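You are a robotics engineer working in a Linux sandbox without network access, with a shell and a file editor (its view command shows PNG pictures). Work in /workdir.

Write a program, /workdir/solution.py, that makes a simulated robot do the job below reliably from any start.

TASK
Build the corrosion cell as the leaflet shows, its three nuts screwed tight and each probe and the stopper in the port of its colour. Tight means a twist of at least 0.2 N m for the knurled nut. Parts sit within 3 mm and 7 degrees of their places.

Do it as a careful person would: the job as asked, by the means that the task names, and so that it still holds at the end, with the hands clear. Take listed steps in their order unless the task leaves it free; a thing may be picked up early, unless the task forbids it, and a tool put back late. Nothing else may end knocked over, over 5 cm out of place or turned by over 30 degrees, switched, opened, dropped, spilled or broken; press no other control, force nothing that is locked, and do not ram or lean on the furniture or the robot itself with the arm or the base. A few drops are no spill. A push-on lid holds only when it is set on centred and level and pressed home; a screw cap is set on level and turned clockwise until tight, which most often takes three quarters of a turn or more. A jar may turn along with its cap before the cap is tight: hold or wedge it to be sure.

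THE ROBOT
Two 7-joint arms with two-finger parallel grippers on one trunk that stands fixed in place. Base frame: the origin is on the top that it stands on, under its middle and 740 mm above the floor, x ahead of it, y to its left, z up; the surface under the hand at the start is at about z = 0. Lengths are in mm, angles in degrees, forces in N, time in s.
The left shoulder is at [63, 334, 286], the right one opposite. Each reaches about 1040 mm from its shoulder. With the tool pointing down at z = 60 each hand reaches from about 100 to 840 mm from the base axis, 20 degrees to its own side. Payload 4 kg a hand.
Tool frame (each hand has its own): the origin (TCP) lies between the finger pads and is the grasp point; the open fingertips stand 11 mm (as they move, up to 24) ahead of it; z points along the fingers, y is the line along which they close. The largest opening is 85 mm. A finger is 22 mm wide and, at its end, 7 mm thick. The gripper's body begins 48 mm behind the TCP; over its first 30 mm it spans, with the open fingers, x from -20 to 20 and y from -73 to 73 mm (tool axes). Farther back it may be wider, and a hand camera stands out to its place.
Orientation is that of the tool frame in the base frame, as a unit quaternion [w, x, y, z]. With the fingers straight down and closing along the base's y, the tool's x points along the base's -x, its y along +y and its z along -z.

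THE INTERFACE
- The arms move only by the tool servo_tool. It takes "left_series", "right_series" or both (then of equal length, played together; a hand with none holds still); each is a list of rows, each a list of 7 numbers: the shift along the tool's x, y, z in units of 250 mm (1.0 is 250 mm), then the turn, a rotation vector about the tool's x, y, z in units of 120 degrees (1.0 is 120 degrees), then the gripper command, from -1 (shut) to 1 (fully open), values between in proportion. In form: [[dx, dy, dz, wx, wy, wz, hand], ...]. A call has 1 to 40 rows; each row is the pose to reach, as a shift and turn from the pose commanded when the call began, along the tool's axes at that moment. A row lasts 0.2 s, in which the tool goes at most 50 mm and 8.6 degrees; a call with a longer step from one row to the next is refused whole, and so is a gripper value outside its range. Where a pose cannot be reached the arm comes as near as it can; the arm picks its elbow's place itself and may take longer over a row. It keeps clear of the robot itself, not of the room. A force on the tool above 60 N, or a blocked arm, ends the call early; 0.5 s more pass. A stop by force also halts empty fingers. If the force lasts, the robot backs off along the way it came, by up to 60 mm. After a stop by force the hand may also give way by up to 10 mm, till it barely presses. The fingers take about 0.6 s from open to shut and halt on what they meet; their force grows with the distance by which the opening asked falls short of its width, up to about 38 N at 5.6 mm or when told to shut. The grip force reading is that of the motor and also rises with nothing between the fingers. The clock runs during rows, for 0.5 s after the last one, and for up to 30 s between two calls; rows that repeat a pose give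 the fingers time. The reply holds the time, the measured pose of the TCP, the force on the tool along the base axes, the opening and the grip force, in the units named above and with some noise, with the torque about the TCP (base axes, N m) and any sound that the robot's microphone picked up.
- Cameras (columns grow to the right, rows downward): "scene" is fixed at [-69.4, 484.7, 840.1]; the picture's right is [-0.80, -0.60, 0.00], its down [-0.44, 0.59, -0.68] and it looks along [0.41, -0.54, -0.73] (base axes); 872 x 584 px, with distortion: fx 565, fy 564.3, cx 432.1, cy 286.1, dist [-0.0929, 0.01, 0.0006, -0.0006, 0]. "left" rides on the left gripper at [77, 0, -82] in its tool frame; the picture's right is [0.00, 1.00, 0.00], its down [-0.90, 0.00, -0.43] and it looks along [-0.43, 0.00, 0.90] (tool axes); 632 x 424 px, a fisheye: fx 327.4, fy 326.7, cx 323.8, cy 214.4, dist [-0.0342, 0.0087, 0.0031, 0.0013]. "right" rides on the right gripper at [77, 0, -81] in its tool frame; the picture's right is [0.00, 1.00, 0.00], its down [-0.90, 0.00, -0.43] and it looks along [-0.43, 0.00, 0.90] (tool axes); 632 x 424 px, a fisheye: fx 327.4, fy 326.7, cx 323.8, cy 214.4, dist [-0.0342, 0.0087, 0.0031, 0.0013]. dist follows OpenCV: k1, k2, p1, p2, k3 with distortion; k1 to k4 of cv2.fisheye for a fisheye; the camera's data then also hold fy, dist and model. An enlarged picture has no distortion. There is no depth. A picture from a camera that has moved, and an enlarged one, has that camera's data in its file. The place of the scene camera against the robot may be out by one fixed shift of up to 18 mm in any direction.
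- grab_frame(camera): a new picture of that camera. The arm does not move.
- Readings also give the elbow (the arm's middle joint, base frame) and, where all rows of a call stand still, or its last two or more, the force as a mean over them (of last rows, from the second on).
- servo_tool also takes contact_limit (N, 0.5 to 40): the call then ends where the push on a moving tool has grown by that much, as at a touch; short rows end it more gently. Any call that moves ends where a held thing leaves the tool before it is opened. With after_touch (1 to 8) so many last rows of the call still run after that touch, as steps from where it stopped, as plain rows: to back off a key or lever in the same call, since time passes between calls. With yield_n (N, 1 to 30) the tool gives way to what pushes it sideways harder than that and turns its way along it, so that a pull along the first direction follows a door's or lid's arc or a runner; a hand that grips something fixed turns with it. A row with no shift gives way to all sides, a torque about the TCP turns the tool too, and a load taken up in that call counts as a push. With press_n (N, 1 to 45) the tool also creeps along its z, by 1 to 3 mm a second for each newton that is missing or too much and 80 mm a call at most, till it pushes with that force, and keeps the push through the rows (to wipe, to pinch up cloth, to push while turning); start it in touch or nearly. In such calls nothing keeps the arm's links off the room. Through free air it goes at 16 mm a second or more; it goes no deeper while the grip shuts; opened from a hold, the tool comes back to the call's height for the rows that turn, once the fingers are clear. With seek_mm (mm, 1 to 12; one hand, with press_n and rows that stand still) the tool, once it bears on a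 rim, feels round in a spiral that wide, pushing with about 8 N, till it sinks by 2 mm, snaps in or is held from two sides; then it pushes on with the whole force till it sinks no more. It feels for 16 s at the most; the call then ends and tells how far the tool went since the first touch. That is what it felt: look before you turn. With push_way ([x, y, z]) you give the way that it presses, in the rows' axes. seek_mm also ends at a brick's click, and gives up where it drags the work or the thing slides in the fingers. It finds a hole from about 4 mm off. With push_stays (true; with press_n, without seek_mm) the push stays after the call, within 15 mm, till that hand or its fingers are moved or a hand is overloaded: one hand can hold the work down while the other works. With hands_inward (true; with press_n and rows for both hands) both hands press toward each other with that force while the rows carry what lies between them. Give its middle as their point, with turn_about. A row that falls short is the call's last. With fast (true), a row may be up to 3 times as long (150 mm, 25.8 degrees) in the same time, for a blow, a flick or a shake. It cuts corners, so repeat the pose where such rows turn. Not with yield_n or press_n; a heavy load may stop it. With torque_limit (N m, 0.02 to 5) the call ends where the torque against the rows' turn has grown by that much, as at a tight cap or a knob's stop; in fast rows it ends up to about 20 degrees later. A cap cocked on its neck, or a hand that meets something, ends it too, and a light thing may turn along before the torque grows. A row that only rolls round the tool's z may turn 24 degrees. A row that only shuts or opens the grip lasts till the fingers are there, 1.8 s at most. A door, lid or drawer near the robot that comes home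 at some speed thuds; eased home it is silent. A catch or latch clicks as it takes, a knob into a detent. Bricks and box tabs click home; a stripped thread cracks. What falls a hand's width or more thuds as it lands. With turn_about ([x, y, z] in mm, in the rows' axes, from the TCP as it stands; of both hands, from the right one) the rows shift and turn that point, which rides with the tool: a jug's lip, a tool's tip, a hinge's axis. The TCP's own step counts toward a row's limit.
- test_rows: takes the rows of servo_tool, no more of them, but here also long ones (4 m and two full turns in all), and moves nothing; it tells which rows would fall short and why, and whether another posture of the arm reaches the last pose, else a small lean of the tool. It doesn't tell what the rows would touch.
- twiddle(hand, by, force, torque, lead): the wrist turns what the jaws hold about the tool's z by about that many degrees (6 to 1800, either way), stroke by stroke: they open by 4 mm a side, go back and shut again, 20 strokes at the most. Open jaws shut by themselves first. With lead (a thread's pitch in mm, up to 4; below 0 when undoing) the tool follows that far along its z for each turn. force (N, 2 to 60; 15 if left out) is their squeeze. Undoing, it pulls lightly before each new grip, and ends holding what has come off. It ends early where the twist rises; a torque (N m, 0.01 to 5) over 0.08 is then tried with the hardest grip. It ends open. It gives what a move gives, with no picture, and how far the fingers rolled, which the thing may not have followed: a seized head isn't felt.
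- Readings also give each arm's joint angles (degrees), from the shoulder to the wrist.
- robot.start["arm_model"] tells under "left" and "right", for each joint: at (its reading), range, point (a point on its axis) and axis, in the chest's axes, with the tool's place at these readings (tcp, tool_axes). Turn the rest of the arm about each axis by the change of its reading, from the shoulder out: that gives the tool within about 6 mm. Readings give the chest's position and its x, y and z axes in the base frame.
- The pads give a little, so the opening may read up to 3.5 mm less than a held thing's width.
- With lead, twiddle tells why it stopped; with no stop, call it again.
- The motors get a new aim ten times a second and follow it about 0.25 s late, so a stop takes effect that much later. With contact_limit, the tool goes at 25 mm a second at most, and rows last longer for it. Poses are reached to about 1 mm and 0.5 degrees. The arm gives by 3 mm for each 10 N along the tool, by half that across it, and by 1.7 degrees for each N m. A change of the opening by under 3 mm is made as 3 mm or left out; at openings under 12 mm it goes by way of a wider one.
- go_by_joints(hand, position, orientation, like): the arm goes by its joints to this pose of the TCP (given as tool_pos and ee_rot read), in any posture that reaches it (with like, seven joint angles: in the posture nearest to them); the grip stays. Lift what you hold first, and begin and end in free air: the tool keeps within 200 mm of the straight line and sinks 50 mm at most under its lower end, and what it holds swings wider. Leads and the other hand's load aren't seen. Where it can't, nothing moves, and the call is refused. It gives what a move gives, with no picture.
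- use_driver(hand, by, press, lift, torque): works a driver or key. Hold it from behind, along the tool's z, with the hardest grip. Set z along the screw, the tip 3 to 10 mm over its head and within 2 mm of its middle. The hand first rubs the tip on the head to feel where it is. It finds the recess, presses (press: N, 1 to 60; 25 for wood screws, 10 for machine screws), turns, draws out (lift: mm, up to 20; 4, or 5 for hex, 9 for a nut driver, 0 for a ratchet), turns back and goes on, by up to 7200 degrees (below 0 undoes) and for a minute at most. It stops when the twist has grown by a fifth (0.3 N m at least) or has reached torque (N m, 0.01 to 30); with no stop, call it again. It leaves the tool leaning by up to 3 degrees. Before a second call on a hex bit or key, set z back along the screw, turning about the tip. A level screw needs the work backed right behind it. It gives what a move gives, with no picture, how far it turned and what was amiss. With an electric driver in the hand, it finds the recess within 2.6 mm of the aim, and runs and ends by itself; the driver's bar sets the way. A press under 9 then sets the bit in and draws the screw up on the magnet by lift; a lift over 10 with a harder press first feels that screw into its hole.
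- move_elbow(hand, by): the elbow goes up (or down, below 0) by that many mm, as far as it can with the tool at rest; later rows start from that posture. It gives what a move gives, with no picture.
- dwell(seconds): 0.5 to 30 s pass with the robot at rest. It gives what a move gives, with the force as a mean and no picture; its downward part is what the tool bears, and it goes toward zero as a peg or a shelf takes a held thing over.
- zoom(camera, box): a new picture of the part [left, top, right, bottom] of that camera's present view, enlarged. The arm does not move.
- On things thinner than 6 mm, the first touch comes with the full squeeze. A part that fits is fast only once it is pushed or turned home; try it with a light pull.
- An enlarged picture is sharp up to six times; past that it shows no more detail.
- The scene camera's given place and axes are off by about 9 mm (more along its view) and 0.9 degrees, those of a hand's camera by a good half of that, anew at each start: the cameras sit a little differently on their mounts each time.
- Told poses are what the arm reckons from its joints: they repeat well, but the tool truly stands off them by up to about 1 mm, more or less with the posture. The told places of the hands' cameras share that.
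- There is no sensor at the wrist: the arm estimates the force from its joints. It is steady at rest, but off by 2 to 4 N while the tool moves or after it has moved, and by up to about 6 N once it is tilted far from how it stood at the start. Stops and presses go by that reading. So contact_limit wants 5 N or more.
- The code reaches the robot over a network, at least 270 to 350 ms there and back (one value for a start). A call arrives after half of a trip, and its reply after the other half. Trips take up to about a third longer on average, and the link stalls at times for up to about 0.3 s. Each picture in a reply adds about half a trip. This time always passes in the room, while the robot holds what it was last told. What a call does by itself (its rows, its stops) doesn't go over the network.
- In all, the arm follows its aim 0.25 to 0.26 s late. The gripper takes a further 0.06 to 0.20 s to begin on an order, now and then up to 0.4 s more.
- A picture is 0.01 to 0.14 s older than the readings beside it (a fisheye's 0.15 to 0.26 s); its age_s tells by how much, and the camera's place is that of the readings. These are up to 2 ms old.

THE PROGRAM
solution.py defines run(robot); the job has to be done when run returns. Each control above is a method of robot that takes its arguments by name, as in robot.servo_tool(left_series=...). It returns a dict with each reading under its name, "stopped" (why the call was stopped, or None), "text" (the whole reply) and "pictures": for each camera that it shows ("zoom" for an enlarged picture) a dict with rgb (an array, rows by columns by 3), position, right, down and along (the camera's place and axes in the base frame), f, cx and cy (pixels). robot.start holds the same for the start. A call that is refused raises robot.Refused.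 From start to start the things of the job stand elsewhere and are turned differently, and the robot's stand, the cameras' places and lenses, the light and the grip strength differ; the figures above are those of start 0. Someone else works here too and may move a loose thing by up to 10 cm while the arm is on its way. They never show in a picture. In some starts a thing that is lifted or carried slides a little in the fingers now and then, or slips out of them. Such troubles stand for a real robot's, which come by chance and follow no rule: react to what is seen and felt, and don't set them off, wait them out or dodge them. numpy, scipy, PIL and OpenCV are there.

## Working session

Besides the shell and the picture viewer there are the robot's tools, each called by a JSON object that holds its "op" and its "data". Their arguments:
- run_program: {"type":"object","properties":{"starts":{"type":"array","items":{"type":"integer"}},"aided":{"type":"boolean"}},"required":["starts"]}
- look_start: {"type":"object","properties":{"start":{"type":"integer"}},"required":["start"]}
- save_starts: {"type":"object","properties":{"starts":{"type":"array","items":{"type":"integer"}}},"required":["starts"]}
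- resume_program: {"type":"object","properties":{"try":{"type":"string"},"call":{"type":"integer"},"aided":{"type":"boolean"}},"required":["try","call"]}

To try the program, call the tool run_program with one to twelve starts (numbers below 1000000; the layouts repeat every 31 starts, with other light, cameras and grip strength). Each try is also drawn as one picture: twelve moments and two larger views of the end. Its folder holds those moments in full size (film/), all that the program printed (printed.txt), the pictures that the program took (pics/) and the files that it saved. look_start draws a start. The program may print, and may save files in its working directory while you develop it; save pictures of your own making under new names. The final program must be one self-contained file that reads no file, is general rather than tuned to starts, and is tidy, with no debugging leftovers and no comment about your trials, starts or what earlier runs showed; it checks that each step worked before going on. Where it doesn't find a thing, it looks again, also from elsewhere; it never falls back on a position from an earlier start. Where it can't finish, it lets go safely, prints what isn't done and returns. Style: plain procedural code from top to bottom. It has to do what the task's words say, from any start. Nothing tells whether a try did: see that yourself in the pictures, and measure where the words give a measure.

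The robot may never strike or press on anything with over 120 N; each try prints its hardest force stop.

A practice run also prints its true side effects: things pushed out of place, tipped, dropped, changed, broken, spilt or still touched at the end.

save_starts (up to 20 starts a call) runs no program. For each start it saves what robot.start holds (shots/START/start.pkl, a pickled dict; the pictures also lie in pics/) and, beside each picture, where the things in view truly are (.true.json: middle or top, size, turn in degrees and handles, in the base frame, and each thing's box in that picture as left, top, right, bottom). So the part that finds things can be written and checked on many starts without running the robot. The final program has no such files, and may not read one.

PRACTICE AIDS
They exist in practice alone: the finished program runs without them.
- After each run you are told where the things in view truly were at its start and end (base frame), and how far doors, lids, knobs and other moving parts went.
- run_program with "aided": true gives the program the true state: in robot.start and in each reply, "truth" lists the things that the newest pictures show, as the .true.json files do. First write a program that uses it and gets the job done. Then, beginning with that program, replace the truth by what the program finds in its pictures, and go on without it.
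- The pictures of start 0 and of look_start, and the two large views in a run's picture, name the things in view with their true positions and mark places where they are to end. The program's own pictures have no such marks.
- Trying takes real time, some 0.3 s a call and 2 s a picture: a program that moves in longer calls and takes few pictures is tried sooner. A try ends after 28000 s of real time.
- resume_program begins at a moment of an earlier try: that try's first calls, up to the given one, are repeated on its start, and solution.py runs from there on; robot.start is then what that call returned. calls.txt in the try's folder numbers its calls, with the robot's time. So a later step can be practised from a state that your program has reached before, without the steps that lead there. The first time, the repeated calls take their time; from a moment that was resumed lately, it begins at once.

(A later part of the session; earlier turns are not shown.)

```bash
cd /workdir && cat src/p3_camera.py
```

```text
# ---------------------------------------------------------------- the hand cameras

def mount(view, correction):
    """Sets a view's camera pose from the tool's pose and a correction of the mount (a shift and a turn)."""
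    view.eye = view.p + view.R @ (CAMERA_PLACE + correction[:3])
    view.axes = view.R @ turn(correction[3:6], 1) @ CAMERA_AXES


def make_view(hand, picture, p, width):
    axes = Rotation.from_matrix(np.array([picture["right"], picture["down"], picture["along"]]).T).as_matrix()
    view = SimpleNamespace(hand=hand, picture=picture, p=np.array(p, float), R=axes @ CAMERA_AXES.T, width=width)
    view.rgb = cv2.GaussianBlur(picture["rgb"].astype(np.float32), (0, 0), 0.7)
    mount(view, state.mounts[hand])
    return view


def look(hand):
    ask("dwell", seconds=0.5)
    picture = ask("grab_frame", camera=hand)["pictures"][hand]
    return make_view(hand, picture, tool_pose(hand)[0], opening(hand))


def project(view, points):
    """Pixels of points in the base frame, by the fisheye model."""
    picture, v = view.picture, (points - view.eye) @ view.axes
    r = np.maximum(np.hypot(v[..., 0], v[..., 1]), 1e-9)
    angle = np.arctan2(r, v[..., 2])
    scale = angle * np.polyval([*picture["dist"][::-1], 1.0], angle ** 2) / r
    return v[..., :2] * scale[..., None] * [picture["f"], picture["fy"]] + [picture["cx"] - 0.5, picture["cy"] - 0.5]


def sample(image, pixels):
    """Values of an image at a two-dimensional array of pixels."""
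    return cv2.remap(image, pixels.astype(np.float32), None, cv2.INTER_LINEAR, borderMode=cv2.BORDER_REPLICATE)


def in_frame(view, pixels):
    rows, columns = view.rgb.shape[:2]
    middle = np.array([columns, rows]) / 2
    return (np.abs(pixels - middle) < middle - 4).all(-1) & (np.linalg.norm(pixels - middle, axis=-1) < 1.03 * view.picture["f"])


def solids(thing):
    """The opaque convex pieces of a thing, each as its corners."""
    if thing.kind == "base":
        pieces = [grid([-PLATE_HALF, PLATE_HALF], [-PLATE_HALF, PLATE_HALF], [0, PLATE_TOP])]
        pieces += [STUD_RADIUS * spoke(a) + drum(3.5, PLATE_TOP, STUD_TOP, 6) for a in STUD_BEARINGS]
    elif thing.kind == "holder":
        pieces = [grid(*np.outer(HOLDER_HALF, [-1, 1]), [0, HOLDER_TOP])]
    elif thing.kind == "leaflet":
        ends = [-LEAFLET_HALF, LEAFLET_HALF]
        pieces = [np.vstack([grid(ends, [0], [0]), grid(ends, [LEAFLET_DEPTH], [0, LEAFLET_TOP])])]
    elif thing.kind == "lid":
        pieces = [np.vstack([lid_rim(z, 24) for z in (0, LID_THICKNESS)]), drum(BOSS_RADIUS, LID_THICKNESS, SHAPES["lid"].height, 12)]
    else:
        pieces = [] if thing.kind == "tube" else [drum(SHAPES[thing.kind].radius + 0.5, 0, SHAPES[thing.kind].height, 12)]
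    return [on(thing, piece) for piece in pieces]


def hand_solids(view):
    margin = 1.5 if state.calibrated[view.hand] else 9.0
    return [view.p + grid(*zip(low - margin, high + margin)) @ view.R.T for low, high in hand_boxes(view.width)[:5]]


def robot_solids():
    pieces = [drum(48, 0, 60, 10), grid([-118, 74], [-30, 30], [85, 110]),
              np.vstack([circle(19, 105, 8), circle(19, 800, 8) - [180, 0, 0]])]
    return pieces + [drum(50, 0, 335, 10) + shoulder * [1, 1, 0] for shoulder in SHOULDER.values()]


def hidden(points, eye, pieces):
    """Which points lie behind one of these convex pieces, seen from the eye."""
    result = np.zeros(len(points), bool)
    rays = eye - points
    lengths = np.linalg.norm(rays, axis=1)
    for corners in pieces:
        middle = corners.mean(0)
        off_ray = np.linalg.norm(np.cross(eye - middle, rays), axis=1) / lengths
        near = np.flatnonzero(~result & (off_ray < np.linalg.norm(corners - middle, axis=1).max()))
        if len(near):
            planes = np.unique(ConvexHull(corners).equations.round(6), axis=0)
            rate = rays[near] @ planes[:, :3].T + 1e-12
            crossing = -(points[near] @ planes[:, :3].T + planes[:, 3]) / rate
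            enters = np.maximum(np.where(rate < 0, crossing, -np.inf).max(1), 1.5 / lengths[near])
            result[near] = enters < np.minimum(np.where(rate > 0, crossing, np.inf).min(1), 1.0)
    return result


def known_solids(without):
    return [piece for name, thing in state.things.items() if name != without for piece in solids(thing)]


def visible(view, points, without=None):
    """Which points a view shows, with the hand, the robot and all known things but one in the way."""
    pieces = hand_solids(view) + robot_solids() + known_solids(without)
    return in_frame(view, project(view, points)) & ~hidden(points, view.eye, pieces)


# ---------------------------------------------------------------- fitting a thing's edges to a picture

def ring_edge(radius, z, middle=(0.0, 0.0, 0.0)):
    """Edges are rows of a point and the edge's direction there."""
    count = int(np.clip(3 * radius, 16, 90))
    angles = np.arange(count) * 360.0 / count
    return np.hstack([radius * spoke(angles) + z * UP + middle, spoke(angles + 90)])


def line_edge(a, b, count):
    a, b = np.asarray(a, float), np.asarray(b, float)
    return np.hstack([a + np.outer((np.arange(count) + 0.5) / count, b - a), np.tile((b - a) / np.linalg.norm(b - a), (count, 1))])


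def loop_edge(corners, count):
    return np.vstack([line_edge(a, b, count) for a, b in zip(corners, np.roll(corners, -1, axis=0))])


def facing(edge, eye):
    """The part of an anticlockwise level outline whose wall is turned to the eye."""
    return edge[(np.cross(edge[:, 3:], UP) * (eye - edge[:, :3])).sum(1) > 0]


def flank_edges(radius, low, high, eye):
    """The two lines along which an upright cylinder curves out of sight."""
    distance = math.hypot(eye[0], eye[1])
    if distance < 1.3 * radius:
        return []
    feet = radius * spoke(bearing(eye) + np.array([-1, 1]) * math.degrees(math.acos(radius / distance)))
    return [line_edge(foot + low * UP, foot + high * UP, int(np.clip((high - low) / 3, 3, 14))) for foot in feet]


def outline(thing, eye):
    """The edges that a thing shows to an eye, both in the thing's own frame."""
    square = np.array([[-1, -1, 0], [1, -1, 0], [1, 1, 0], [-1, 1, 0]], float)
    if thing.kind == "base":
        rim = loop_edge(square * PLATE_HALF, 30)
        edges = [rim + [0, 0, PLATE_TOP, 0, 0, 0], facing(rim, eye), ring_edge(RING_RADIUS, RING_TOP)]
    elif thing.kind == "holder":
        edges = [loop_edge(square * [*HOLDER_HALF, 0] + HOLDER_TOP * UP, 25)]
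    elif thing.kind == "leaflet":
        edges = [loop_edge(np.array([[-LEAFLET_HALF, 0, 0], [LEAFLET_HALF, 0, 0], [LEAFLET_HALF, LEAFLET_DEPTH, LEAFLET_TOP],
                                     [-LEAFLET_HALF, LEAFLET_DEPTH, LEAFLET_TOP]]), 40)]
    elif thing.kind == "lid":
        radius = SHAPES["lid"].radius
        half = math.sqrt(radius ** 2 - LID_FLAT ** 2)
        rim = ring_edge(radius, LID_THICKNESS)
        rim = np.vstack([rim[rim[:, 1] > -LID_FLAT], line_edge([-half, -LID_FLAT, LID_THICKNESS], [half, -LID_FLAT, LID_THICKNESS], 18)])
        edges = [rim, ring_edge(PAINT_RADIUS, SHAPES["lid"].height)]
        edges += [ring_edge(PAINT_RADIUS, LID_THICKNESS, PORT_RADIUS * spoke(port)) for _, _, port in PROBES.values() if port]
        edges += [ring_edge(STUD_HOLE, LID_THICKNESS, STUD_RADIUS * spoke(stud)) for stud in STUD_BEARINGS]
        edges = [edge + [0, 0, PAINT_RISE, 0, 0, 0] for edge in edges]
    elif thing.kind == "tube":
        outer, height = SHAPES["tube"].radius, SHAPES["tube"].height
        edges = [ring_edge(radius, z) for radius in (outer, TUBE_BORE) for z in (0, height)] + flank_edges(outer, 0, height, eye)
    else:
        radius, height = SHAPES[thing.kind].radius, SHAPES[thing.kind].height
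        low = NUT_HUB if thing.kind == "nut" else height - 9 if thing.in_port else 0.0
        edges = [ring_edge(radius, height)] + flank_edges(radius, low, height, eye)
        edges += [] if thing.in_port else [facing(ring_edge(radius, low), eye)]
        edges += [ring_edge(BORES[thing.kind], height)] if thing.kind in BORES else []
    return np.vstack(edges)


def edge_profiles(view, points, directions, reach):
    """Across each edge point, the picture's change of colour per pixel, in half-pixel steps out to reach."""
    pixels = project(view, points)
    along = project(view, points + 0.5 * directions) - pixels
    along /= np.maximum(np.linalg.norm(along, axis=1, keepdims=True), 1e-9)
    across = along[:, ::-1] * [1, -1]
    steps = np.arange(-2 * reach - 1, 2 * reach + 2) / 2
    places = pixels[:, None] + steps[:, None] * across[:, None]
    colours = sum(sample(view.rgb, places + k * along[:, None]) for k in (-1.5, 0, 1.5)) / 3
    change = np.linalg.norm(colours[:, 2:] - colours[:, :-2], axis=2)
    return pixels, across, ndimage.gaussian_filter1d(change, 1.0, axis=1)


def sureness(change):
    return change ** 2 / (change ** 2 + 5.0 ** 2)


def find_edges(view, points, directions):
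    """The picture's edge next to each edge point: its pixel, its normal and how sure it is."""
    pixels, across, change = edge_profiles(view, points, directions, 3)
    before, here, after = change[:, :-2], change[:, 1:-1], change[:, 2:]
    steps = np.arange(-5, 6) / 2
    merit = np.where((here > before) & (here >= after), here / (1 + (steps / 1.5) ** 2), 0)
    best = np.arange(len(points)), merit.argmax(1)
    bend = np.minimum(before[best] - 2 * here[best] + after[best], -1e-6)
    offset = steps[best[1]] + np.clip(0.25 * (before[best] - after[best]) / bend, -0.25, 0.25)
    return pixels + offset[:, None] * across, across, sureness(here[best]) * (merit[best] > 0)


def nudged(thing, freedoms, amounts, pivot):
    """A copy of a thing, shifted and turned about the pivot by these amounts of its freedoms."""
    twist = amounts @ np.array([freedom.way for freedom in freedoms])
    R, result = turn(twist[3:], 1), copy_of(thing)
    result.at, result.axes = pivot + R @ (thing.at - pivot) + twist[:3], R @ thing.axes
    return result


def shift(way, search, spread=50.0):
    """A freedom of a fit: how far to search along it, and how far the thing is expected to stray."""
    return SimpleNamespace(way=np.r_[way, 0, 0, 0], search=search, spread=spread)


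def swivel(axis, search, spread=50.0):
    return SimpleNamespace(way=np.r_[0, 0, 0, axis], search=search, spread=spread)


def seen_edges(thing, view):
    """The edges of a thing that a view can show, in the thing's frame, and their share of all its edges."""
    edges = outline(thing, thing.axes.T @ (view.eye - thing.at))
    points = on(thing, edges[:, :3])
    shown = visible(view, points, thing.name)
    if thing.kind in ("base", "lid"):
        shown &= ~hidden(points, view.eye, solids(thing)[1:])
    return edges[shown], shown.mean()


def fit_edges(thing, views, freedoms, pivot=None):
    """Moves a copy of a thing along its freedoms until its edges lie on those in the pictures.

    The copy's support is the share of its visible edges that the pictures bear out.
    """
    pivot = thing.at if pivot is None else pivot
    seen = [(view, *seen_edges(thing, view)) for view in views]
    seen = [(view, edges) for view, edges, share in seen if share > 0.15]
    amounts, unit = np.zeros(len(freedoms)), np.eye(len(freedoms))
    if not seen:
        return SimpleNamespace(**{**vars(thing), "support": 0.0})

    def pixels_at(trial):
        moved = nudged(thing, freedoms, trial, pivot)
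        return np.vstack([project(view, on(moved, edges[:, :3])) for view, edges in seen])

    def slopes_at(trial, across):
        return np.stack([((pixels_at(trial + 0.1 * e) - pixels_at(trial)) * across).sum(1) * 10 for e in unit], 1)

    def gather(function, trial, *extra):
        moved = nudged(thing, freedoms, trial, pivot)
        found = [function(view, on(moved, edges[:, :3]), edges[:, 3:] @ moved.axes.T, *extra) for view, edges in seen]
        return [np.concatenate(column) for column in zip(*found)]

    search, spread = np.array([[freedom.search, freedom.spread] for freedom in freedoms], float).T
    slopes = slopes_at(amounts, gather(edge_profiles, amounts, 1)[1])
    reach = int(min((np.abs(slopes) @ search).max(), 60)) + 2
    change = gather(edge_profiles, amounts, reach)[2]
    merit = np.sqrt(np.maximum(change - ndimage.uniform_filter1d(change, 21, axis=1), 0).clip(0, 25))
    counts = np.clip(np.ceil(search * np.abs(slopes).max(0)), 0, (12, 12, 12, 8, 4, 2, 2)[np.count_nonzero(search)]).astype(int)
    merit = ndimage.gaussian_filter1d(merit, max(0.5, (search * np.abs(slopes).max(0) / np.maximum(counts, 1)).max()), axis=1)
    trials = np.stack(np.meshgrid(*[np.arange(-n, n + 1) * s / max(n, 1) for s, n in zip(search, counts)]), -1).reshape(-1, len(freedoms))
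    columns = np.rint(2 * (trials @ slopes.T + reach)).astype(int).clip(0, 4 * reach)
    scores = merit[np.arange(len(merit)), columns].mean(1)
    amounts = trials[np.argmax(scores * np.exp(-0.02 * ((trials / spread) ** 2).sum(1)))]
    for _ in range(4):
        found, across, sure = gather(find_edges, amounts)
        for _ in range(2):
            miss, slopes = ((found - pixels_at(amounts)) * across).sum(1), slopes_at(amounts, across)
            weights = sure / (1 + (miss / 0.6) ** 2) * 40 / len(miss)
            normal = slopes.T @ (weights[:, None] * slopes) + np.diag(spread ** -2)
            amounts = amounts + np.linalg.solve(normal, slopes.T @ (weights * miss) - amounts / spread ** 2)
    result = nudged(thing, freedoms, amounts, pivot)
    result.support = float((sure * (np.abs(miss) < 1.0)).mean())
    return result


def sliding(thing, search, search_turn=4.0):
    """The freedoms of a thing that stands level."""
    keyed = thing.kind in ("base", "lid", "holder", "leaflet")
    return [shift([1, 0, 0], search), shift([0, 1, 0], search)] + [swivel(UP, search_turn, search_turn + 1)] * keyed


def fit_mount(hand, views):
    """Finds how the camera truly sits on a hand, from its views of the base, and tells whether they agree."""
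    base = state.things["base"]
    freedoms, spread = sliding(base, 0), np.array([6, 6, 6, 0.6, 0.6, 0.6])
    fits = [fit_edges(fit_edges(base, [view], sliding(base, 20) + [shift(UP, 0, 8)]), [view],
                      sliding(base, 3, 1) + [shift(UP, 6, 8)]) for view in views]
    pairs = [(view, fit) for view, fit in zip(views, fits) if fit.support > 0.4]
    if len(pairs) < 4:
        return False
    x = np.r_[state.mounts[hand], 0, 0, 0]
    for _ in range(3):
        matches = []
        for view, fit in pairs:
            edges = seen_edges(fit, view)[0]
            matches.append((view, edges[:, :3], *find_edges(view, on(fit, edges[:, :3]), edges[:, 3:] @ fit.axes.T)))

        def misses(trial):
            moved, rows = nudged(base, freedoms, trial[6:], base.at), [trial[:6] / spread]
            for view, points, found, across, sure in matches:
                mount(view, trial[:6])
                rows.append(sure * ((found - project(view, on(moved, points))) * across).sum(1))
            return np.concatenate(rows)

        x = least_squares(misses, least_squares(misses, x, loss="soft_l1").x, loss="cauchy", f_scale=0.6).x
        miss = np.median(np.abs(misses(x)))
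        pairs = [(view, nudged(base, freedoms, x[6:], base.at)) for view, _ in pairs]
    if miss > 0.6:
        return False
    state.mounts[hand], state.calibrated[hand], state.things["base"] = x[:6], True, pairs[0][1]
    note("mount", hand, miss, len(pairs), x)
    return True
```

```bash
cd /workdir && cat src/p4_find.py
```

```text
# ---------------------------------------------------------------- finding things by their colours

def tones(view):
    """The picture as log brightness and two log colour ratios, each against the table's."""
    if not hasattr(view, "tones"):
        rgb = cv2.GaussianBlur(view.rgb, (0, 0), 0.8) + 1
        raw = np.log(np.dstack([rgb.mean(2), rgb[..., 0] / rgb[..., 1], rgb[..., 2] / rgb[..., 1]]))
        places = grid(np.arange(60, 480, 12), np.arange(-380, 440, 12), [0])
        places = places[visible(view, places)]
        if len(places) > 150 or view.hand not in state.table_tone:
            state.table_tone[view.hand] = np.median(sample(raw, project(view, places)[None])[0], axis=0)
        view.tones = raw - state.table_tone[view.hand]
    return view.tones


def likeness(view, colour):
    """How well each pixel matches a colour, from 0 to 1. The mirror disc has no colour of its own, only an edge."""
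    tone = tones(view)
    if colour == "edge":
        slope = np.hypot(*np.gradient(tone[..., 0]))
        return slope ** 2 / (slope ** 2 + 0.02 ** 2)
    middle, spread = np.array(COLOURS[colour], np.float32)
    return np.exp(-0.5 * (((tone - middle) / spread) ** 2).sum(2))


def band(inner, outer, z):
    return np.vstack([circle(radius, z, int(3 * radius) + 6) for radius in np.linspace(inner, outer, 4)])


def template(thing):
    """Where a thing shows a colour (weight above 0) and where it does not: a list of colour, level points, weight."""
    kind = thing.kind
    side = np.linspace(-1, 1, 30)
    plate, rim = grid(side, side, [0]), np.vstack([grid(side, [-1, 1], [0]), grid([-1, 1], side, [0])])
    if kind == "base":
        word = grid(np.arange(-24, 25, 2), [-76, -74, -72], [PLATE_TOP])
        return [("plate", 80 * plate + PLATE_TOP * UP, 0.7), ("plate", 96 * rim + PLATE_TOP * UP, -0.7),
                ("plate", word, -0.15), ("brass", circle(23, RING_TOP, 60), 0.5)]
    if kind == "holder":
        top = np.array([*HOLDER_HALF, 0])
        return [("grey", 0.9 * top * plate + HOLDER_TOP * UP, 0.6), ("grey", (top + 25) * rim + HOLDER_TOP * UP, -0.6),
                ("edge", top * rim + HOLDER_TOP * UP, 0.8), ("edge", (top - 9) * rim + HOLDER_TOP * UP, -0.8)]
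    if kind == "leaflet":
        slope, across = np.array([0, LEAFLET_DEPTH / LEAFLET_TOP, 1]), grid(np.arange(-200, 201, 5), [0], [0])
        beside = grid([-240, -230, -220, 220, 230, 240], [0], [0])
        layers = [("cream", across - [0, 15, 0], -0.3), ("cream", across + (LEAFLET_TOP + 20) * slope, -0.2)]
        for z in (10, LEAFLET_TOP / 2, LEAFLET_TOP - 10):
            layers += [("cream", across + z * slope, 0.4), ("cream", beside + z * slope, -0.2)]
        return layers
    if kind == "lid":
        ports = [(paint, PORT_RADIUS * spoke(port) + band(7, 11, LID_THICKNESS), 0.1) for paint, _, port in PROBES.values() if port]
        return ports + [("white", band(52, 64, LID_THICKNESS), 0.6), ("white", band(92, 100, LID_THICKNESS), -0.6)]
    if kind == "tube":
        return [("teal", band(48, 56, 40), 1.2), ("teal", band(85, 100, 40), -0.6), ("teal", band(2, 20, 40), -0.6)]
    shape = SHAPES[kind]
    colour = PROBES[thing.name][0] if kind == "probe" else {"disc": "edge", "cap": "orange", "nut": "brass"}[kind]
    if kind == "disc":
        return [(colour, circle(shape.radius, shape.height, 60), 1.3), (colour, band(2, 13, shape.height), -1.0),
                (colour, band(30, 38, shape.height), -0.5)]
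    return [(colour, band(BORES.get(kind, 2) + 2, shape.radius - 2, shape.height), 1.0),
            (colour, band(shape.radius + 9, shape.radius + 16, shape.height), -1.0)]


def colour_map(views, colour, z):
    """A plan of the level z: how well each cell matches the colour in the views that show it."""
    cells = grid(MAP_X, MAP_Y, [z]).reshape(len(MAP_X), len(MAP_Y), 3)
    total, weight = np.zeros((2, len(MAP_X), len(MAP_Y)), np.float32)
    for view in views:
        coarse = cells[1::3, 1::3].reshape(-1, 3)
        shown = visible(view, coarse) * (400 / np.linalg.norm(coarse - view.eye, axis=1)) ** 3
        shown = cv2.resize(shown.reshape(cells[1::3, 1::3].shape[:2]), total.shape[::-1])
        total += shown * sample(likeness(view, colour), project(view, cells))
        weight += shown
    return total / (weight + 0.1)


def candidates(name, views, level=0.0):
    """The free places at a level at which the views, laid over each other, look most like that thing."""
    thing = new_thing(name, level * UP)
    layers, maps = template(thing), {}
    for colour, points, _ in layers:
        if (colour, points[0, 2]) not in maps:
            maps[colour, points[0, 2]] = colour_map(views, colour, level + points[0, 2])
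    yaws = {"base": np.arange(0, 360, 6), "lid": np.arange(0, 360, 10), "holder": np.arange(0, 180, 5),
            "leaflet": np.arange(-160, -19, 4)}.get(thing.kind, [0])
    scores = np.zeros((len(yaws), len(MAP_X), len(MAP_Y)), np.float32)
    for score, yaw in zip(scores, yaws):
        for colour, points, weight in layers:
            cells = np.rint((points @ turn(UP, yaw).T)[:, :2] / MAP_STEP).astype(int)
            reach = np.abs(cells).max()
            kernel = np.zeros((2 * reach + 1, 2 * reach + 1), np.float32)
            np.add.at(kernel, tuple((cells + reach).T), weight / len(points))
            score += cv2.filter2D(maps[colour, points[0, 2]], -1, kernel, borderType=cv2.BORDER_CONSTANT)
    places, found = grid(MAP_X, MAP_Y, [level]), []
    best = scores.max(0).ravel() * is_free(places)
    while len(found) < 4 and best.max() > max(0.15, 0.55 * found[0].score if found else 0):
        i = best.argmax()
        found.append(new_thing(name, places[i], yaws[scores.reshape(len(yaws), -1)[:, i].argmax()]))
        found[-1].score = float(best[i])
        best[np.linalg.norm(places - places[i], axis=1) < (1.8 * SHAPES[thing.kind].radius if thing.kind in SHAPES else 100)] = 0
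    return found


def is_free(places):
    """Which places have the table or a known thing under them, and no known thing on them."""
    pieces, sky = known_solids(None), 1e6 * UP
    return ~hidden(places + 8 * UP, sky, pieces) & ((places[:, 2] < 3) | hidden(places - 4 * UP, sky, pieces))


def locate(name, views, levels=(0.0,)):
    """Looks all over these levels for a thing, and notes it where the views bear it out best."""
    fits = []
    for candidate in [found for level in levels for found in candidates(name, views, level)]:
        worth = [seen_edges(candidate, view)[1] / np.linalg.norm(view.eye - candidate.at) for view in views]
        nearest = [views[i] for i in np.argsort(worth)[::-1][:3]]
        fit = fit_edges(fit_edges(candidate, nearest, sliding(candidate, 10, 5)), nearest, sliding(candidate, 2, 1))
        note("candidate", name, fit.at, yaw_of(fit), fit.score, fit.support)
        if fit.support > LEAST_SUPPORT[fit.kind] and is_free(fit.at[None])[0]:
            fits.append(fit)
    if fits:
        state.things[name] = max(fits, key=lambda fit: fit.score * fit.support)


def has_its_colour(thing, view):
    colour, points, _ = max(template(thing), key=lambda layer: layer[2])
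    return colour == "edge" or sample(likeness(view, colour), project(view, on(thing, points))[None]).mean() > 0.1


def adopt(fit):
    """Notes a fit as the thing's place, if the pictures bear it out."""
    note("fit", fit.name, fit.at, fit.at - state.things[fit.name].at, yaw_of(fit), tilt_of(fit), fit.support)
    if fit.support < LEAST_SUPPORT[fit.kind]:
        return False
    state.things[fit.name].at, state.things[fit.name].axes = fit.at, fit.axes
    return True


def sight(name, view):
    """Measures anew where a standing thing is; tells whether it is still there."""
    thing = state.things[name]
    height = [shift(UP, 0, 1.0)] if thing.kind in ("base", "lid") else []
    fit = fit_edges(thing, [view], sliding(thing, 8, 2) + height)
    return (thing.kind != "probe" or has_its_colour(fit, view)) and adopt(fit)


def sight_height(name, view, play=0.3):
    """Measures anew how high a thing is that can only move up and down: on a stud, in a port or between the fingers."""
    thing = state.things[name]
    return adopt(fit_edges(thing, [view], [shift(UP, 12, 5.0), shift([1, 0, 0], play, play), shift([0, 1, 0], play, play)]))


def sight_held(name, view):
    """Measures anew how a thing sits between the fingers. The lid's weight can also swing it."""
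    if name != "lid":
        return sight_height(name, view)
    ahead, across = spoke(heading_of(view.R)), view.R[:, 1]
    freedoms = [shift(UP, 12, 8), shift(ahead, 0, 2), shift(across, 0, 1), swivel(across, 8, 4), swivel(ahead, 0, 2), swivel(UP, 8, 4)]
    return adopt(fit_edges(state.things[name], [view], freedoms, pivot=view.p + 20 * view.R[:, 2]))


# ---------------------------------------------------------------- surveying the table

def sweep(radius, twist=0.0):
    """Views of the whole table from high up, three from each hand."""
    views = []
    for hand in HANDS:
        for outward in (-55, -5, 40):
            if travel(hand, *around(hand, outward, radius, 420, twist, lean=-14)):
                note("survey", hand, outward)
                views.append(look(hand))
    return views


def views_over(hand, at, stations):
    """Views of a place from stations over it, each a height, a twist of the hand and a shift along the tool's x and y."""
    views, rows = [], obstacles()
    for z, twist, x, y in stations:
        R = tool_axes(bearing(at - SHOULDER[hand]) + twist)
        p, R = within_reach(hand, level_with(at + R @ [x, y, 0], z), R)
        if room(hand_boxes(85), p, R, rows) > 15 and (swing if views else travel)(hand, p, R):
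            note("cal", hand, z, twist)
            views.append(look(hand))
    return views


def calibrate(views):
    """Finds the base roughly, and then on it how both cameras sit. Adds the views taken for that."""
    stations = [(330, -90, 0, -70), (330, 0, -70, 0), (330, 90, 40, 70), (215, 120, 0, 30),
                (215, 60, -60, -30), (215, 0, 20, -30), (215, -60, -60, 30), (215, -120, 0, 0)]
    for base in candidates("base", views)[:2]:
        state.things["base"] = base
        for hand in HANDS[::-1]:
            if not state.calibrated[hand]:
                close = views_over(hand, base.at, stations)
                if not fit_mount(hand, close):
                    break
                views += close
        del state.things["base"]
    for view in views:
        mount(view, state.mounts[view.hand])
    return all(state.calibrated.values())


def locate_all(names, views):
    """Looks for those of these things that are not known; tells whether all are known then."""
    for name in names:
        if name not in state.things:
            levels = [0.0] if name in FIXTURES or not state.begun else [0.0, PLATE_TOP, SEAT_HEIGHT["lid"] + LID_THICKNESS, HOLDER_TOP]
            locate(name, views, [HOLDER_TOP] if name in PROBES else levels)
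    return all(name in state.things for name in names)


def survey():
    """Finds the whole kit, looking again from elsewhere for what is missing."""
    names = [*FIXTURES, "lid", "cap", "tube", *NUTS, "disc", *PROBES]
    views = [make_view(hand, state.robot.start["pictures"][hand], tool_pose(hand)[0], opening(hand)) for hand in HANDS]
    for hand in HANDS:
        p, R = state.aim[hand]
        move(hand, level_with(p, max(p[2], 400)), step=40)
    for radius, twist in SWEEPS:
        views += sweep(radius, twist)
        if (all(state.calibrated.values()) or calibrate(views)) and locate_all(names, views):
            feet = [rows[rows[:, 2] < 25] for rows in [robot_body(), *map(body, state.things.values())]]
            state.table, state.begun = ConvexHull(np.vstack(feet)[:, :2]).equations, True
            return
    raise Unfinished("not found: " + ", ".join(name for name in names if name not in state.things))


def find_again(name, hand):
    """Looks for a thing that is no longer where it was: first from over that place, then all over the table."""
    note("find_again", name)
    lost, names = state.things.pop(name), [name]
    set_opening(hand, 85)
    views = views_over(hand, lost.at, [(330, 0, -60, 0), (330, 70, -30, 90), (330, -70, -30, -90)])
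    if lost.kind == "probe" and views and not sight("holder", views[0]):
        names = ["holder", name] + [other for other in PROBES if other != name and not state.things[other].in_port]
        state.things = {other: thing for other, thing in state.things.items() if other not in names}
    for radius, twist in SWEEPS:
        if locate_all(names, views):
            return
        views += sweep(radius, twist)
    if not locate_all(names, views):
        raise Unfinished(f"the {name} is nowhere to be seen")
```

```bash
cd /workdir && cat src/p5_task.py; echo -------; cat dev/log.py; echo ------; cat dev/off.py; echo -----; cat dev/p4_aided_old.py; echo ----; cat dev/show.py dev/t_find.py
```

```text
# ---------------------------------------------------------------- taking and setting down

def seat_of(name):
    """Where a part belongs, going by the newest sight of the base or the lid."""
    base, lid, kind = state.things["base"], state.things["lid"], state.things[name].kind
    if kind == "probe":
        port = PROBES[name][2]
        at = on(lid, SHAPES["lid"].height * UP if port is None else PORT_RADIUS * spoke(port) + LID_THICKNESS * UP)
    elif kind == "nut":
        at = on(base, STUD_RADIUS * spoke(state.studs[name]) + SEAT_HEIGHT[kind] * UP)
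    else:
        at = on(base, SEAT_HEIGHT[kind] * UP)
    return SimpleNamespace(at=at, yaw=base.yaw, seat=True)


def holds(hand, kind):
    return abs(opening(hand) - SHAPES[kind].width) < 3 and state.now[hand + "_grasp_force"] > 10


def take(name, plan):
    """Looks at a thing from above and from close by, grips it and lifts it. Gives its place in the tool, or None."""
    thing, hand = state.things[name], plan.hand
    expected, expected_yaw = thing.at.copy(), thing.yaw
    p, R = grip_pose(thing.kind, thing.at, plan.take, plan.lean, plan.side)
    way = way_in(thing.kind, thing.at, R)
    if not travel(hand, p + 130 * way, R, way) or not reaches(hand, p, R):
        return None
    set_opening(hand, SHAPES[thing.kind].width + 20)
    for stand_off in (45, 0):
        note("take", name, stand_off)
        if not sight(name, look(hand)):
            find_again(name, hand)
            return None
        if apart(thing.at, expected) > 6 or abs(wrap(thing.yaw - expected_yaw)) > 10:
            return None
        p, R = grip_pose(thing.kind, thing.at, plan.take, plan.lean, plan.side)
        if move(hand, p + stand_off * way, R, contact_limit=12)["stopped"]:
            move(hand, p + 130 * way, R, step=15)
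            return None
    set_opening(hand, 0)
    if not holds(hand, thing.kind):
        let_go(hand, thing.kind, way)
        return None
    note("gripped", name); look(hand)
    at, axes = tool_pose(hand)
    hold = SimpleNamespace(at=axes.T @ (thing.at - at), yaw=thing.yaw - heading_of(axes))
    hold.at[1] = -plan.side * SHAPES[thing.kind].wall
    move(hand, p + 110 * way, R, step=15)
    return hold


def let_go(hand, kind, way):
    set_opening(hand, max(opening(hand), SHAPES[kind].width) + 12)
    p, R = state.aim[hand]
    move(hand, p + 25 * way, R, step=8)
    move(hand, p + 110 * way, R)


def follow(name, hand, hold):
    """Puts a held thing where the tool now has it."""
    thing, (p, R) = state.things[name], tool_pose(hand)
    thing.at, thing.yaw = p + R @ hold.at, heading_of(R) + hold.yaw


def still_held(name, hand, hold):
    """Checks the grip and measures anew how the thing sits in it. Gives the view, or None once the thing is gone."""
    thing, view = state.things[name], look(hand)
    if not holds(hand, thing.kind):
        return None
    follow(name, hand, hold)
    if sight_held(name, view):
        p, R = tool_pose(hand)
        hold.at, hold.yaw = R.T @ (thing.at - p), thing.yaw - heading_of(R)
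    return view


def entry_depth(name):
    """How far above its seat a part first meets what receives it."""
    kind = state.things[name].kind
    return PROBES[name][1] if kind == "probe" else {"disc": 4.0, "cap": 9.0, "tube": 12.0, "lid": 27.0, "nut": 11.0}[kind]


def pose_for(goal, hold, plan, kind):
    keyed = kind == "lid" and goal.seat
    R = tool_axes(goal.yaw - hold.yaw if keyed else plan.leave, plan.lean)
    return goal.at - R @ hold.at, R


def deliver(name, plan, hold):
    """Carries a held thing to its goal and sets it down by touch."""
    thing, hand, goal = state.things[name], plan.hand, plan.goal
    note("lifted", name)
    if not still_held(name, hand, hold):
        return False
    p, R = pose_for(goal, hold, plan, thing.kind)
    way = way_in(thing.kind, goal.at, R)
    entry = entry_depth(name) if goal.seat else 0.0
    high = max(entry + 50, 150 - goal.at[2])
    if not travel(hand, p + high * way, R, way):
        raise Unfinished(f"the {hand} arm finds no way with the {name}")
    for stand_off in (entry + 10, -3):
        note("deliver", name, stand_off)
        view = still_held(name, hand, hold)
        if not view:
            return False
        if goal.seat:
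            sight_seat(name, view)
            goal = seat_of(name)
        p, R = pose_for(goal, hold, plan, thing.kind)
        if stand_off < 0:
            move(hand, p + (entry + 8) * way, R)
        reply = move(hand, p + stand_off * way, R, step=5 if stand_off > 0 else 3, contact_limit=12 if stand_off > 0 or thing.kind == "nut" else 8)
    short = (tool_pose(hand)[0] - p)[2]
    note("set", name, short, reply["stopped"]); look(hand)
    if short > 2.0 and goal.seat:
        ask_seek = play(hand, [state.aim[hand]] * 4, press_n=12, seek_mm=4, push_way=(R.T @ -UP).tolist())
        note("sought", name, (tool_pose(hand)[0] - p).round(1).tolist(), ask_seek["text"][-300:]); look(hand)
    follow(name, hand, hold)
    thing.at[2] = goal.at[2]
    let_go(hand, thing.kind, way)
    note("after", name)
    return sight(name, look(hand))


def is_seated(name):
    thing, seat = state.things[name], seat_of(name)
    return np.linalg.norm(thing.at - seat.at) < 2.5 and (thing.kind != "lid" or abs(wrap(thing.yaw - seat.yaw)) < 3)


def fit_part(name):
    """Brings a part to its seat, by way of the table where no one grip does it, and tries again after a mishap."""
    shunned = []
    for _ in range(10):
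        plan = plan_move(name, seat_of(name), shunned)
        if not plan:
            raise Unfinished(f"no grip reaches the {name}")
        note("plan", name, plan)
        if name == "lid" and plan.goal.seat:
            study_base(plan)
        before = state.things[name].at.copy()
        hold = take(name, plan)
        if not hold:
            shunned = shunned + [plan] if apart(before, state.things[name].at) < 6 else []
        elif not deliver(name, plan, hold):
            find_again(name, plan.hand)
        elif is_seated(name):
            return
    raise Unfinished(f"the {name} does not go to its seat")


def study_base(plan):
    """The lid will hide the base, so the hand that is to bring it looks at the base first, from the same posture."""
    p, R = grip_pose("lid", plan.goal.at, plan.leave)
    if travel(plan.hand, p + 90 * UP, R):
        set_opening(plan.hand, 85)
        note("study", "base")
        sight("base", look(plan.hand))


# ---------------------------------------------------------------- the nuts

def stand_at_nut(name):
    """Brings a hand round a nut on its stud, with the fingers open, in the middle of its sweep."""
    nut, (hand, heading, sweep) = state.things[name], plan_stance(name)
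    p, R = grip_pose("nut", nut.at, heading)
    if not travel(hand, p + 60 * UP, R):
        raise Unfinished(f"the {hand} arm finds no way to the {name}")
    set_opening(hand, SHAPES["nut"].width + 12)
    note("stand", name)
    sight(name, look(hand))
    p, R = grip_pose("nut", nut.at, heading)
    if move(hand, p, R, contact_limit=12)["stopped"]:
        raise Unfinished(f"the fingers do not get round the {name}")
    return hand, sweep


def run_down(name):
    """Turns a nut down its thread until it is just short of the lid, so that the lid is not pulled askew."""
    nut = state.things[name]
    hand, sweep = stand_at_nut(name)
    roll(hand, -sweep)
    turned = 0.0
    while turned < 5.5 * 360 - 20:
        set_opening(hand, 0)
        stroke = min(2 * sweep, 5.5 * 360 - turned)
        done = roll(hand, stroke, sink=stroke / 360, torque_limit=0.6)
        note("stroke", name, done)
        turned += done
        set_opening(hand, SHAPES["nut"].width + 10)
        roll(hand, -done)
    nut.at[2] -= turned / 360
    move(hand, state.aim[hand][0] + 60 * UP, step=15)
    note("run", name); look(hand)


def tighten(name):
    """Twists a nut home; gives how far it still turned."""
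    hand, _ = stand_at_nut(name)
    reply = ask("twiddle", hand=hand, by=540, lead=1.0, torque=0.35)
    track(hand, *tool_pose(hand), sure=False)
    state.grip[hand] = opening(hand) / 42.5 - 1
    rolled = float(re.search(r"fingers rolled: (-?[\d.]+)", reply["text"]).group(1))
    state.things[name].at[2] = 104.0
    note("twiddled", name, rolled)
    if rolled < 15:
        set_opening(hand, 0); note("T0", ask("dwell", seconds=0.5)[hand + "_torque"])
        done = roll(hand, 20, step=1.5, torque_limit=0.3); note("T1", done, ask("dwell", seconds=0.5)[hand + "_torque"])
        set_opening(hand, 38); note("T2", ask("dwell", seconds=0.5)[hand + "_torque"])
    move(hand, state.aim[hand][0] + 60 * UP, step=15)
    note("tight", name); look(hand)
    return rolled


def fit_nuts():
    for stud in STUD_BEARINGS:
        options = []
        for name in [name for name in NUTS if name not in state.studs]:
            state.studs[name] = stud
            plan = plan_move(name, seat_of(name), ())
            del state.studs[name]
            options.append((plan.cost + 30 * (not plan.goal.seat) if plan else math.inf, name))
        name = min(options)[1]
        state.studs[name] = stud
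        try:
            fit_part(name)
        except Unfinished as trouble:
            note("skip", str(trouble)); del state.studs[name]
            continue
        run_down(name)
    for _ in range(4):
        if max([tighten(name) for name in state.studs]) < 15:
            return


# ---------------------------------------------------------------- the job

def begin(robot):
    state.robot, state.now = robot, robot.start
    state.aim = {hand: tool_pose(hand) for hand in HANDS}
    state.trust = dict.fromkeys(HANDS, 1)
    state.grip = dict.fromkeys(HANDS, 1.0)
    state.way = dict.fromkeys(HANDS, UP)
    state.parked = dict.fromkeys(HANDS, False)
    state.mounts = {hand: np.zeros(6) for hand in HANDS}
    state.things, state.studs = {}, {}


def run(robot):
    begin(robot)
    try:
        survey()
        for hand in HANDS:
            calibrate(hand)
        for name in ("disc", "cap", "tube", "lid"):
            fit_part(name)
        fit_nuts()
        for name in PROBES:
            fit_part(name)
    except Unfinished as trouble:
        print("Not done:", trouble)
    for hand in HANDS:
        park(hand)
-------


import pickle, time, traceback
TRUTH=[None]; _LOG=open('log.txt','w'); _META=[]; _TAG=[('start',)]; _T0=time.time()
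def _fmt(x):
    if isinstance(x,SimpleNamespace): return '{'+' '.join(f'{k}={_fmt(v)}' for k,v in vars(x).items())+'}'
    if isinstance(x,(float,np.floating)): return '%.2f'%x
    if isinstance(x,np.ndarray): return str(x.round(2).tolist())
    return str(x)
def note(*a):
    _TAG[0]=a; print('## %.0f %.0f'%(state.now['clock'],time.time()-_T0),*map(_fmt,a),file=_LOG,flush=True)
def _set_truth(r):
    t=r.get('truth')
    if t is not None: TRUTH[0]=t['things'] if isinstance(t,dict) else t
_ask=ask; _N=[0]
def ask(method,**k):
    h=k.get('hand') or k.get('camera') or ('left' if 'left_series' in k else 'right' if 'right_series' in k else None)
    opts={a:b for a,b in k.items() if a not in('left_series','right_series','hand','like','orientation')}
    try: r=_ask(method,**k)
    except state.robot.Refused as e:
        print('   REFUSED',method,h,_fmt(opts)[:200],str(e)[:300],file=_LOG,flush=True); raise
    _N[0]+=1
    extra=[l[:260] for l in r['text'].split('\n') if l and not l.startswith(('left_','right_','chest','clock','truth','left joints','right joints'))]
    if method=='grab_frame':
        _set_truth(r)
        tag=_TAG[0]; nm=tag[1] if len(tag)>1 and isinstance(tag[1],str) else ''
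        if TRUTH[0] and nm in state.things:
            th=state.things[nm]; key={'probe':nm.replace('first ','').replace('second ',''),'base':'cell base'}.get(th.kind,th.kind)
            c=[t for t in TRUTH[0] if t['name'].endswith(key) and (th.kind=='probe' or t['name']!='gas tube')]
            c.sort(key=lambda t:np.linalg.norm(np.array(t['centre'])-tool_pose(h)[0]))
            print('   truth',len(_META),[(t['centre'],t['yaw'],t['tilt'],t['foot_top_z']) for t in c[:1]],file=_LOG,flush=True)
    elif method=='test_rows':
        if 'every row' not in r['text']: print('  ',_N[0],'test_rows',r['text'][:400],file=_LOG,flush=True)
    elif method!='dwell' and h:
        print('  ',_N[0],method[:5],h[0],r[h+'_tool_pos'],'F',r[h+'_wrist_force'],'Tz',r[h+'_torque'][2],'w',r[h+'_width'],r[h+'_grasp_force'],'j',[round(v) for v in r[h+'_joint angles']],{a:b for a,b in opts.items() if a!='position'} or '',extra or '',file=_LOG,flush=True)
    return r
_make_view=make_view
def make_view(hand,picture,p,width):
    _META.append(dict(tag=tuple(_fmt(x) if not isinstance(x,(str,int,float)) else x for x in _TAG[0]),hand=hand,picture={k:v for k,v in picture.items() if k!='rgb'},p=list(p),width=width,truth=TRUTH[0],call=_N[0],mount=state.mounts[hand].copy(),things={n:(t.kind,t.at.copy(),t.yaw) for n,t in state.things.items()}))
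    cv2.imwrite('v%03d.png'%(len(_META)-1),picture['rgb'][...,::-1])
    pickle.dump(_META,open('meta.pkl','wb'))
    return _make_view(hand,picture,p,width)
_run=run
def run(robot):
    _set_truth(robot.start)
    try: _run(robot)
    except Exception:
        traceback.print_exc(file=_LOG); _LOG.flush(); print('CRASH')
    note('end')
------
import sys,time,pickle,os,re
sys.path.insert(0,'/workdir/dev')
for f in ('p0_head.py','p1_motion.py','p2_plan.py','p3_camera.py','p4_find.py'):
    if os.path.exists('/workdir/src/'+f): exec(compile(open('/workdir/src/'+f).read(),f,'exec'))
from truth import *
from show import tile
np.set_printoptions(precision=2,suppress=True,linewidth=200)
RUNS=['011_start%d'%s for s in (1,2,3,6,7,10,11,12,14,18)]
def note(*a): pass
def load(run,cal=True):
    state.M=pickle.load(open(f'/workdir/runs/{run}/meta.pkl','rb')); state.run=run
    state.mounts={h:np.zeros(6) for h in HANDS}; state.calibrated=dict.fromkeys(HANDS,False); state.things={}; state.table_tone={}; state.begun=False
    f=f'/workdir/runs/{run}/mounts.pkl'
    if cal and os.path.exists(f): state.mounts=pickle.load(open(f,'rb')); state.calibrated=dict.fromkeys(HANDS,True)
    elif cal and np.any(state.M[-1]['mount']):
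        for m in state.M: state.mounts[m['hand']]=m['mount']
        state.calibrated=dict.fromkeys(HANDS,True)
    return state.M
def view(i):
    m=state.M[i]; pic=dict(m['picture']); pic['rgb']=cv2.imread(f'/workdir/runs/{state.run}/v{i:03d}.png')[...,::-1].copy()
    return make_view(m['hand'],pic,m['p'],m['width'])
def things_at(i):
    out={}
    for n,v in state.M[i]['things'].items():
        out[n]=new_thing(n,v[1],0 if np.ndim(v[2]) else v[2])
        if np.ndim(v[2]): out[n].axes=v[2]
        if len(v)>3: vars(out[n]).update(v[3])
    return out
def tags(pat): return [i for i,m in enumerate(state.M) if re.search(pat,' '.join(map(str,m['tag'])))]
def draw(v,thing,size=None):
    e=seen_edges(thing,v)[0]; al=outline(thing,thing.axes.T@(v.eye-thing.at)); uv=project(v,on(thing,e[:,:3])); a=project(v,on(thing,al[:,:3]))
    c=(a.min(0)+a.max(0))/2; half=(a.max(0)-a.min(0)).max()/2*1.15+6; size=size or 300; k=size/2/half
    A=np.array([[k,0,size/2-k*c[0]],[0,k,size/2-k*c[1]]]); im=cv2.warpAffine(v.picture['rgb'][...,::-1].copy(),A,(size,size),flags=cv2.INTER_CUBIC)
    for q in uv@A[:,:2].T+A[:,2]: cv2.circle(im,tuple(np.rint(q*16).astype(int)),12,(255,0,255),-1,cv2.LINE_AA,4)
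    return im
-----
import sys
def _things_from(truth):
    out=[]
    for t in truth:
        c=np.array([*t['centre'][:2],t['foot_top_z'][0]],float); y=t['yaw']; k=t['name']
        if k=='cell base': out.append(('base',new_thing('base',c,y)))
        elif k=='leaflet': out.append(('leaflet',new_thing('leaflet',c-96.5*spoke(y+90.),y)))
        elif k=='electrode holder': out.append(('holder',new_thing('holder',c,y)))
        elif k=='cell lid': out.append(('lid',new_thing('lid',c-8.5*spoke(y+90.),y)))
        elif k=='knurled nut': out.append(('nut',new_thing('nut',c)))
        elif k in('polished sample disc','masking cap','cell tube'): kk=k.split()[-1]; out.append((kk,new_thing(kk,c)))
        elif any(n.endswith(k) for n in PROBES):
            rod=[v[1] for n,v in PROBES.items() if n.endswith(k)][0]
            out.append((k,new_thing('probe',c+rod*UP)))
    return out
def is_table(at,r): return True
def survey():
    for hand in HANDS:
        make_view(hand, state.robot.start["pictures"][hand], tool_pose(hand)[0], 85)
    seen=list(_things_from(TRUTH[0]))
    for hand in HANDS:
        p,R=state.aim[hand]; move(hand,[p[0],p[1],max(p[2],400)],step=40)
    for hand in HANDS:
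        park(HANDS[1-HANDS.index(hand)])
        for outward in (-55,-5,40):
            swing(hand,*around(hand,outward,340,420,lean=-14)); note('survey',hand,outward); look(hand); seen+=_things_from(TRUTH[0])
        state.parked[hand]=False
    for k,t in seen:
        if any(apart(t.at,o.at)<5 and o.kind==t.kind for o in state.things.values()): continue
        names=[n for n in (NUTS if k=='nut' else [n for n in PROBES if n.endswith(k)] if t.kind=='probe' else [k]) if n not in state.things]
        if names: state.things[names[0]]=t
def calibrate(hand):
    base,rows=state.things['base'],obstacles()
    azimuth=bearing(base.at-SHOULDER[hand]); radius=apart(base.at,SHOULDER[hand])
    for z,twist,shift in ((215,-120,(0,0)),(215,-60,(-60,30)),(215,0,(20,-30)),(215,60,(-60,-30)),(215,120,(0,30)),(330,90,(40,70)),(330,0,(-70,0)),(330,-90,(0,-70))):
        R=tool_axes(azimuth+twist); p=base.at+z*UP+R@[*shift,0]
        p=overhead(hand,p,R,UP)*[1,1,0]+z*UP
        if math.isinf(pose_cost(hand,p,R,85,UP,rows)): note('calskip',hand,z,twist); continue
        if (travel(hand,p,R) if state.parked[hand] or not state.parked[HANDS[1-HANDS.index(hand)]] or state.aim[hand][0][2]>350 else swing(hand,p,R)):
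            note('cal',hand,z,twist); look(hand)
def sight(name,view,limit=15):
    thing=state.things[name]
    c=[t for k,t in _things_from(TRUTH[0]) if t.kind==thing.kind and (thing.kind!='probe' or name.endswith(k))]
    c=[t for t in c if not any(n!=name and o.kind==t.kind and apart(o.at,t.at)<4 for n,o in state.things.items())]
    if not c: return False
    t=min(c,key=lambda t:np.linalg.norm(t.at-thing.at))
    if apart(t.at,thing.at)>limit: note('MOVED',name,thing.at.round(),t.at.round()); return False
    if np.linalg.norm(t.at-thing.at)>2.5: note('SHIFT',name,thing.at.round(1),t.at.round(1))
    thing.at,thing.yaw=t.at,t.yaw
    return True
def sight_held(name,view):
    thing=state.things[name]; at,yaw=thing.at.copy(),thing.yaw
    if sight(name,view) and (np.linalg.norm(thing.at-at)>2.0 or (thing.kind=='lid' and abs(wrap(yaw-thing.yaw))>1.5)): return True
    thing.at,thing.yaw=at,yaw
    return False
def sight_seat(name,view):
    sight('base',view)
    if state.things[name].kind=='probe': sight('lid',view)
def find_again(name,hand):
    note('find_again',name)
    set_opening(hand,85); rise(hand); look(hand)
    if sight(name,None,2000): return
    for h in HANDS:
        for outward in (-55,-5,40):
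            travel(h,*around(h,outward,340,420,lean=-14)); note('search',name); look(h)
            if sight(name,None,2000): return
    raise Unfinished('lost '+name)
----
import pickle,sys,cv2,numpy as np,re
def meta(run): return pickle.load(open(f'/workdir/runs/{run}/meta.pkl','rb'))
def tile(items,cols,crop=None,scale=1.0,out='/workdir/pics/m.png'):
    ims=[]
    for im,label in items:
        if crop: im=im[crop[1]:crop[3],crop[0]:crop[2]]
        im=cv2.resize(im,None,fx=scale,fy=scale,interpolation=cv2.INTER_CUBIC if scale>1 else cv2.INTER_AREA).copy()
        cv2.putText(im,label,(3,12),0,0.42,(0,255,255),1); ims.append(im)
    while len(ims)%cols: ims.append(0*ims[0])
    cv2.imwrite(out,np.vstack([np.hstack(ims[i:i+cols]) for i in range(0,len(ims),cols)]))
if __name__=='__main__':
    cols,scale=int(sys.argv[1]),float(sys.argv[2]); crop=eval(sys.argv[3]); pat=sys.argv[4]; items=[]
    for run in sys.argv[5:]:
        for i,m in enumerate(meta(run)):
            tag=' '.join(map(str,m['tag']))
            if re.search(pat,f'{i} {tag}'): items.append((cv2.imread(f'/workdir/runs/{run}/v{i:03d}.png'),f'{run[-3:]} {i} {tag}'[:44]))
    print(len(items)); tile(items[:40],cols,crop,scale)
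exec(open('/workdir/dev/off.py').read())
def note(*a):
    if a[0]=='candidate': C.append(a)
pat=sys.argv[1]
for run in sys.argv[2:] or RUNS:
    M=load(run); T=things_at(tags('^take')[0]); vs=[view(i) for i in tags(pat) if i<tags('^take')[0]]; t0=time.time(); line=[]
    for n in [*FIXTURES,"lid","cap","tube",*NUTS,"disc",*PROBES]:
        C=[]
        if not locate_all([n],vs): line.append(n+' NONE %s'%[(round(c[4],2),round(c[5],2)) for c in C]); continue
        f=state.things[n]; k=f.kind; t=min([t for t in T.values() if t.kind==k and (k!='probe' or PROBES[t.name][0]==PROBES[n][0])],key=lambda t:apart(t.at,f.at))
        line.append('%s %.0f%s %.0f,%.0f'%(n.split()[0][:3] if k=='probe' else k[:3],apart(t.at,f.at),'/%.0f'%wrap(yaw_of(f)-yaw_of(t)) if k in('base','lid','holder','leaflet') else '',100*f.score,100*f.support))
        o=[c for c in C if apart(c[2],f.at)>20]
        if o and n not in(*NUTS[:2],'first graphite electrode'): c=max(o,key=lambda c:c[4]*c[5]); line[-1]+='(%.0f,%.0f)'%(100*c[4],100*c[5])
    print(run[-2:],'|'.join(line),'%.0fs'%(time.time()-t0),flush=True)
```

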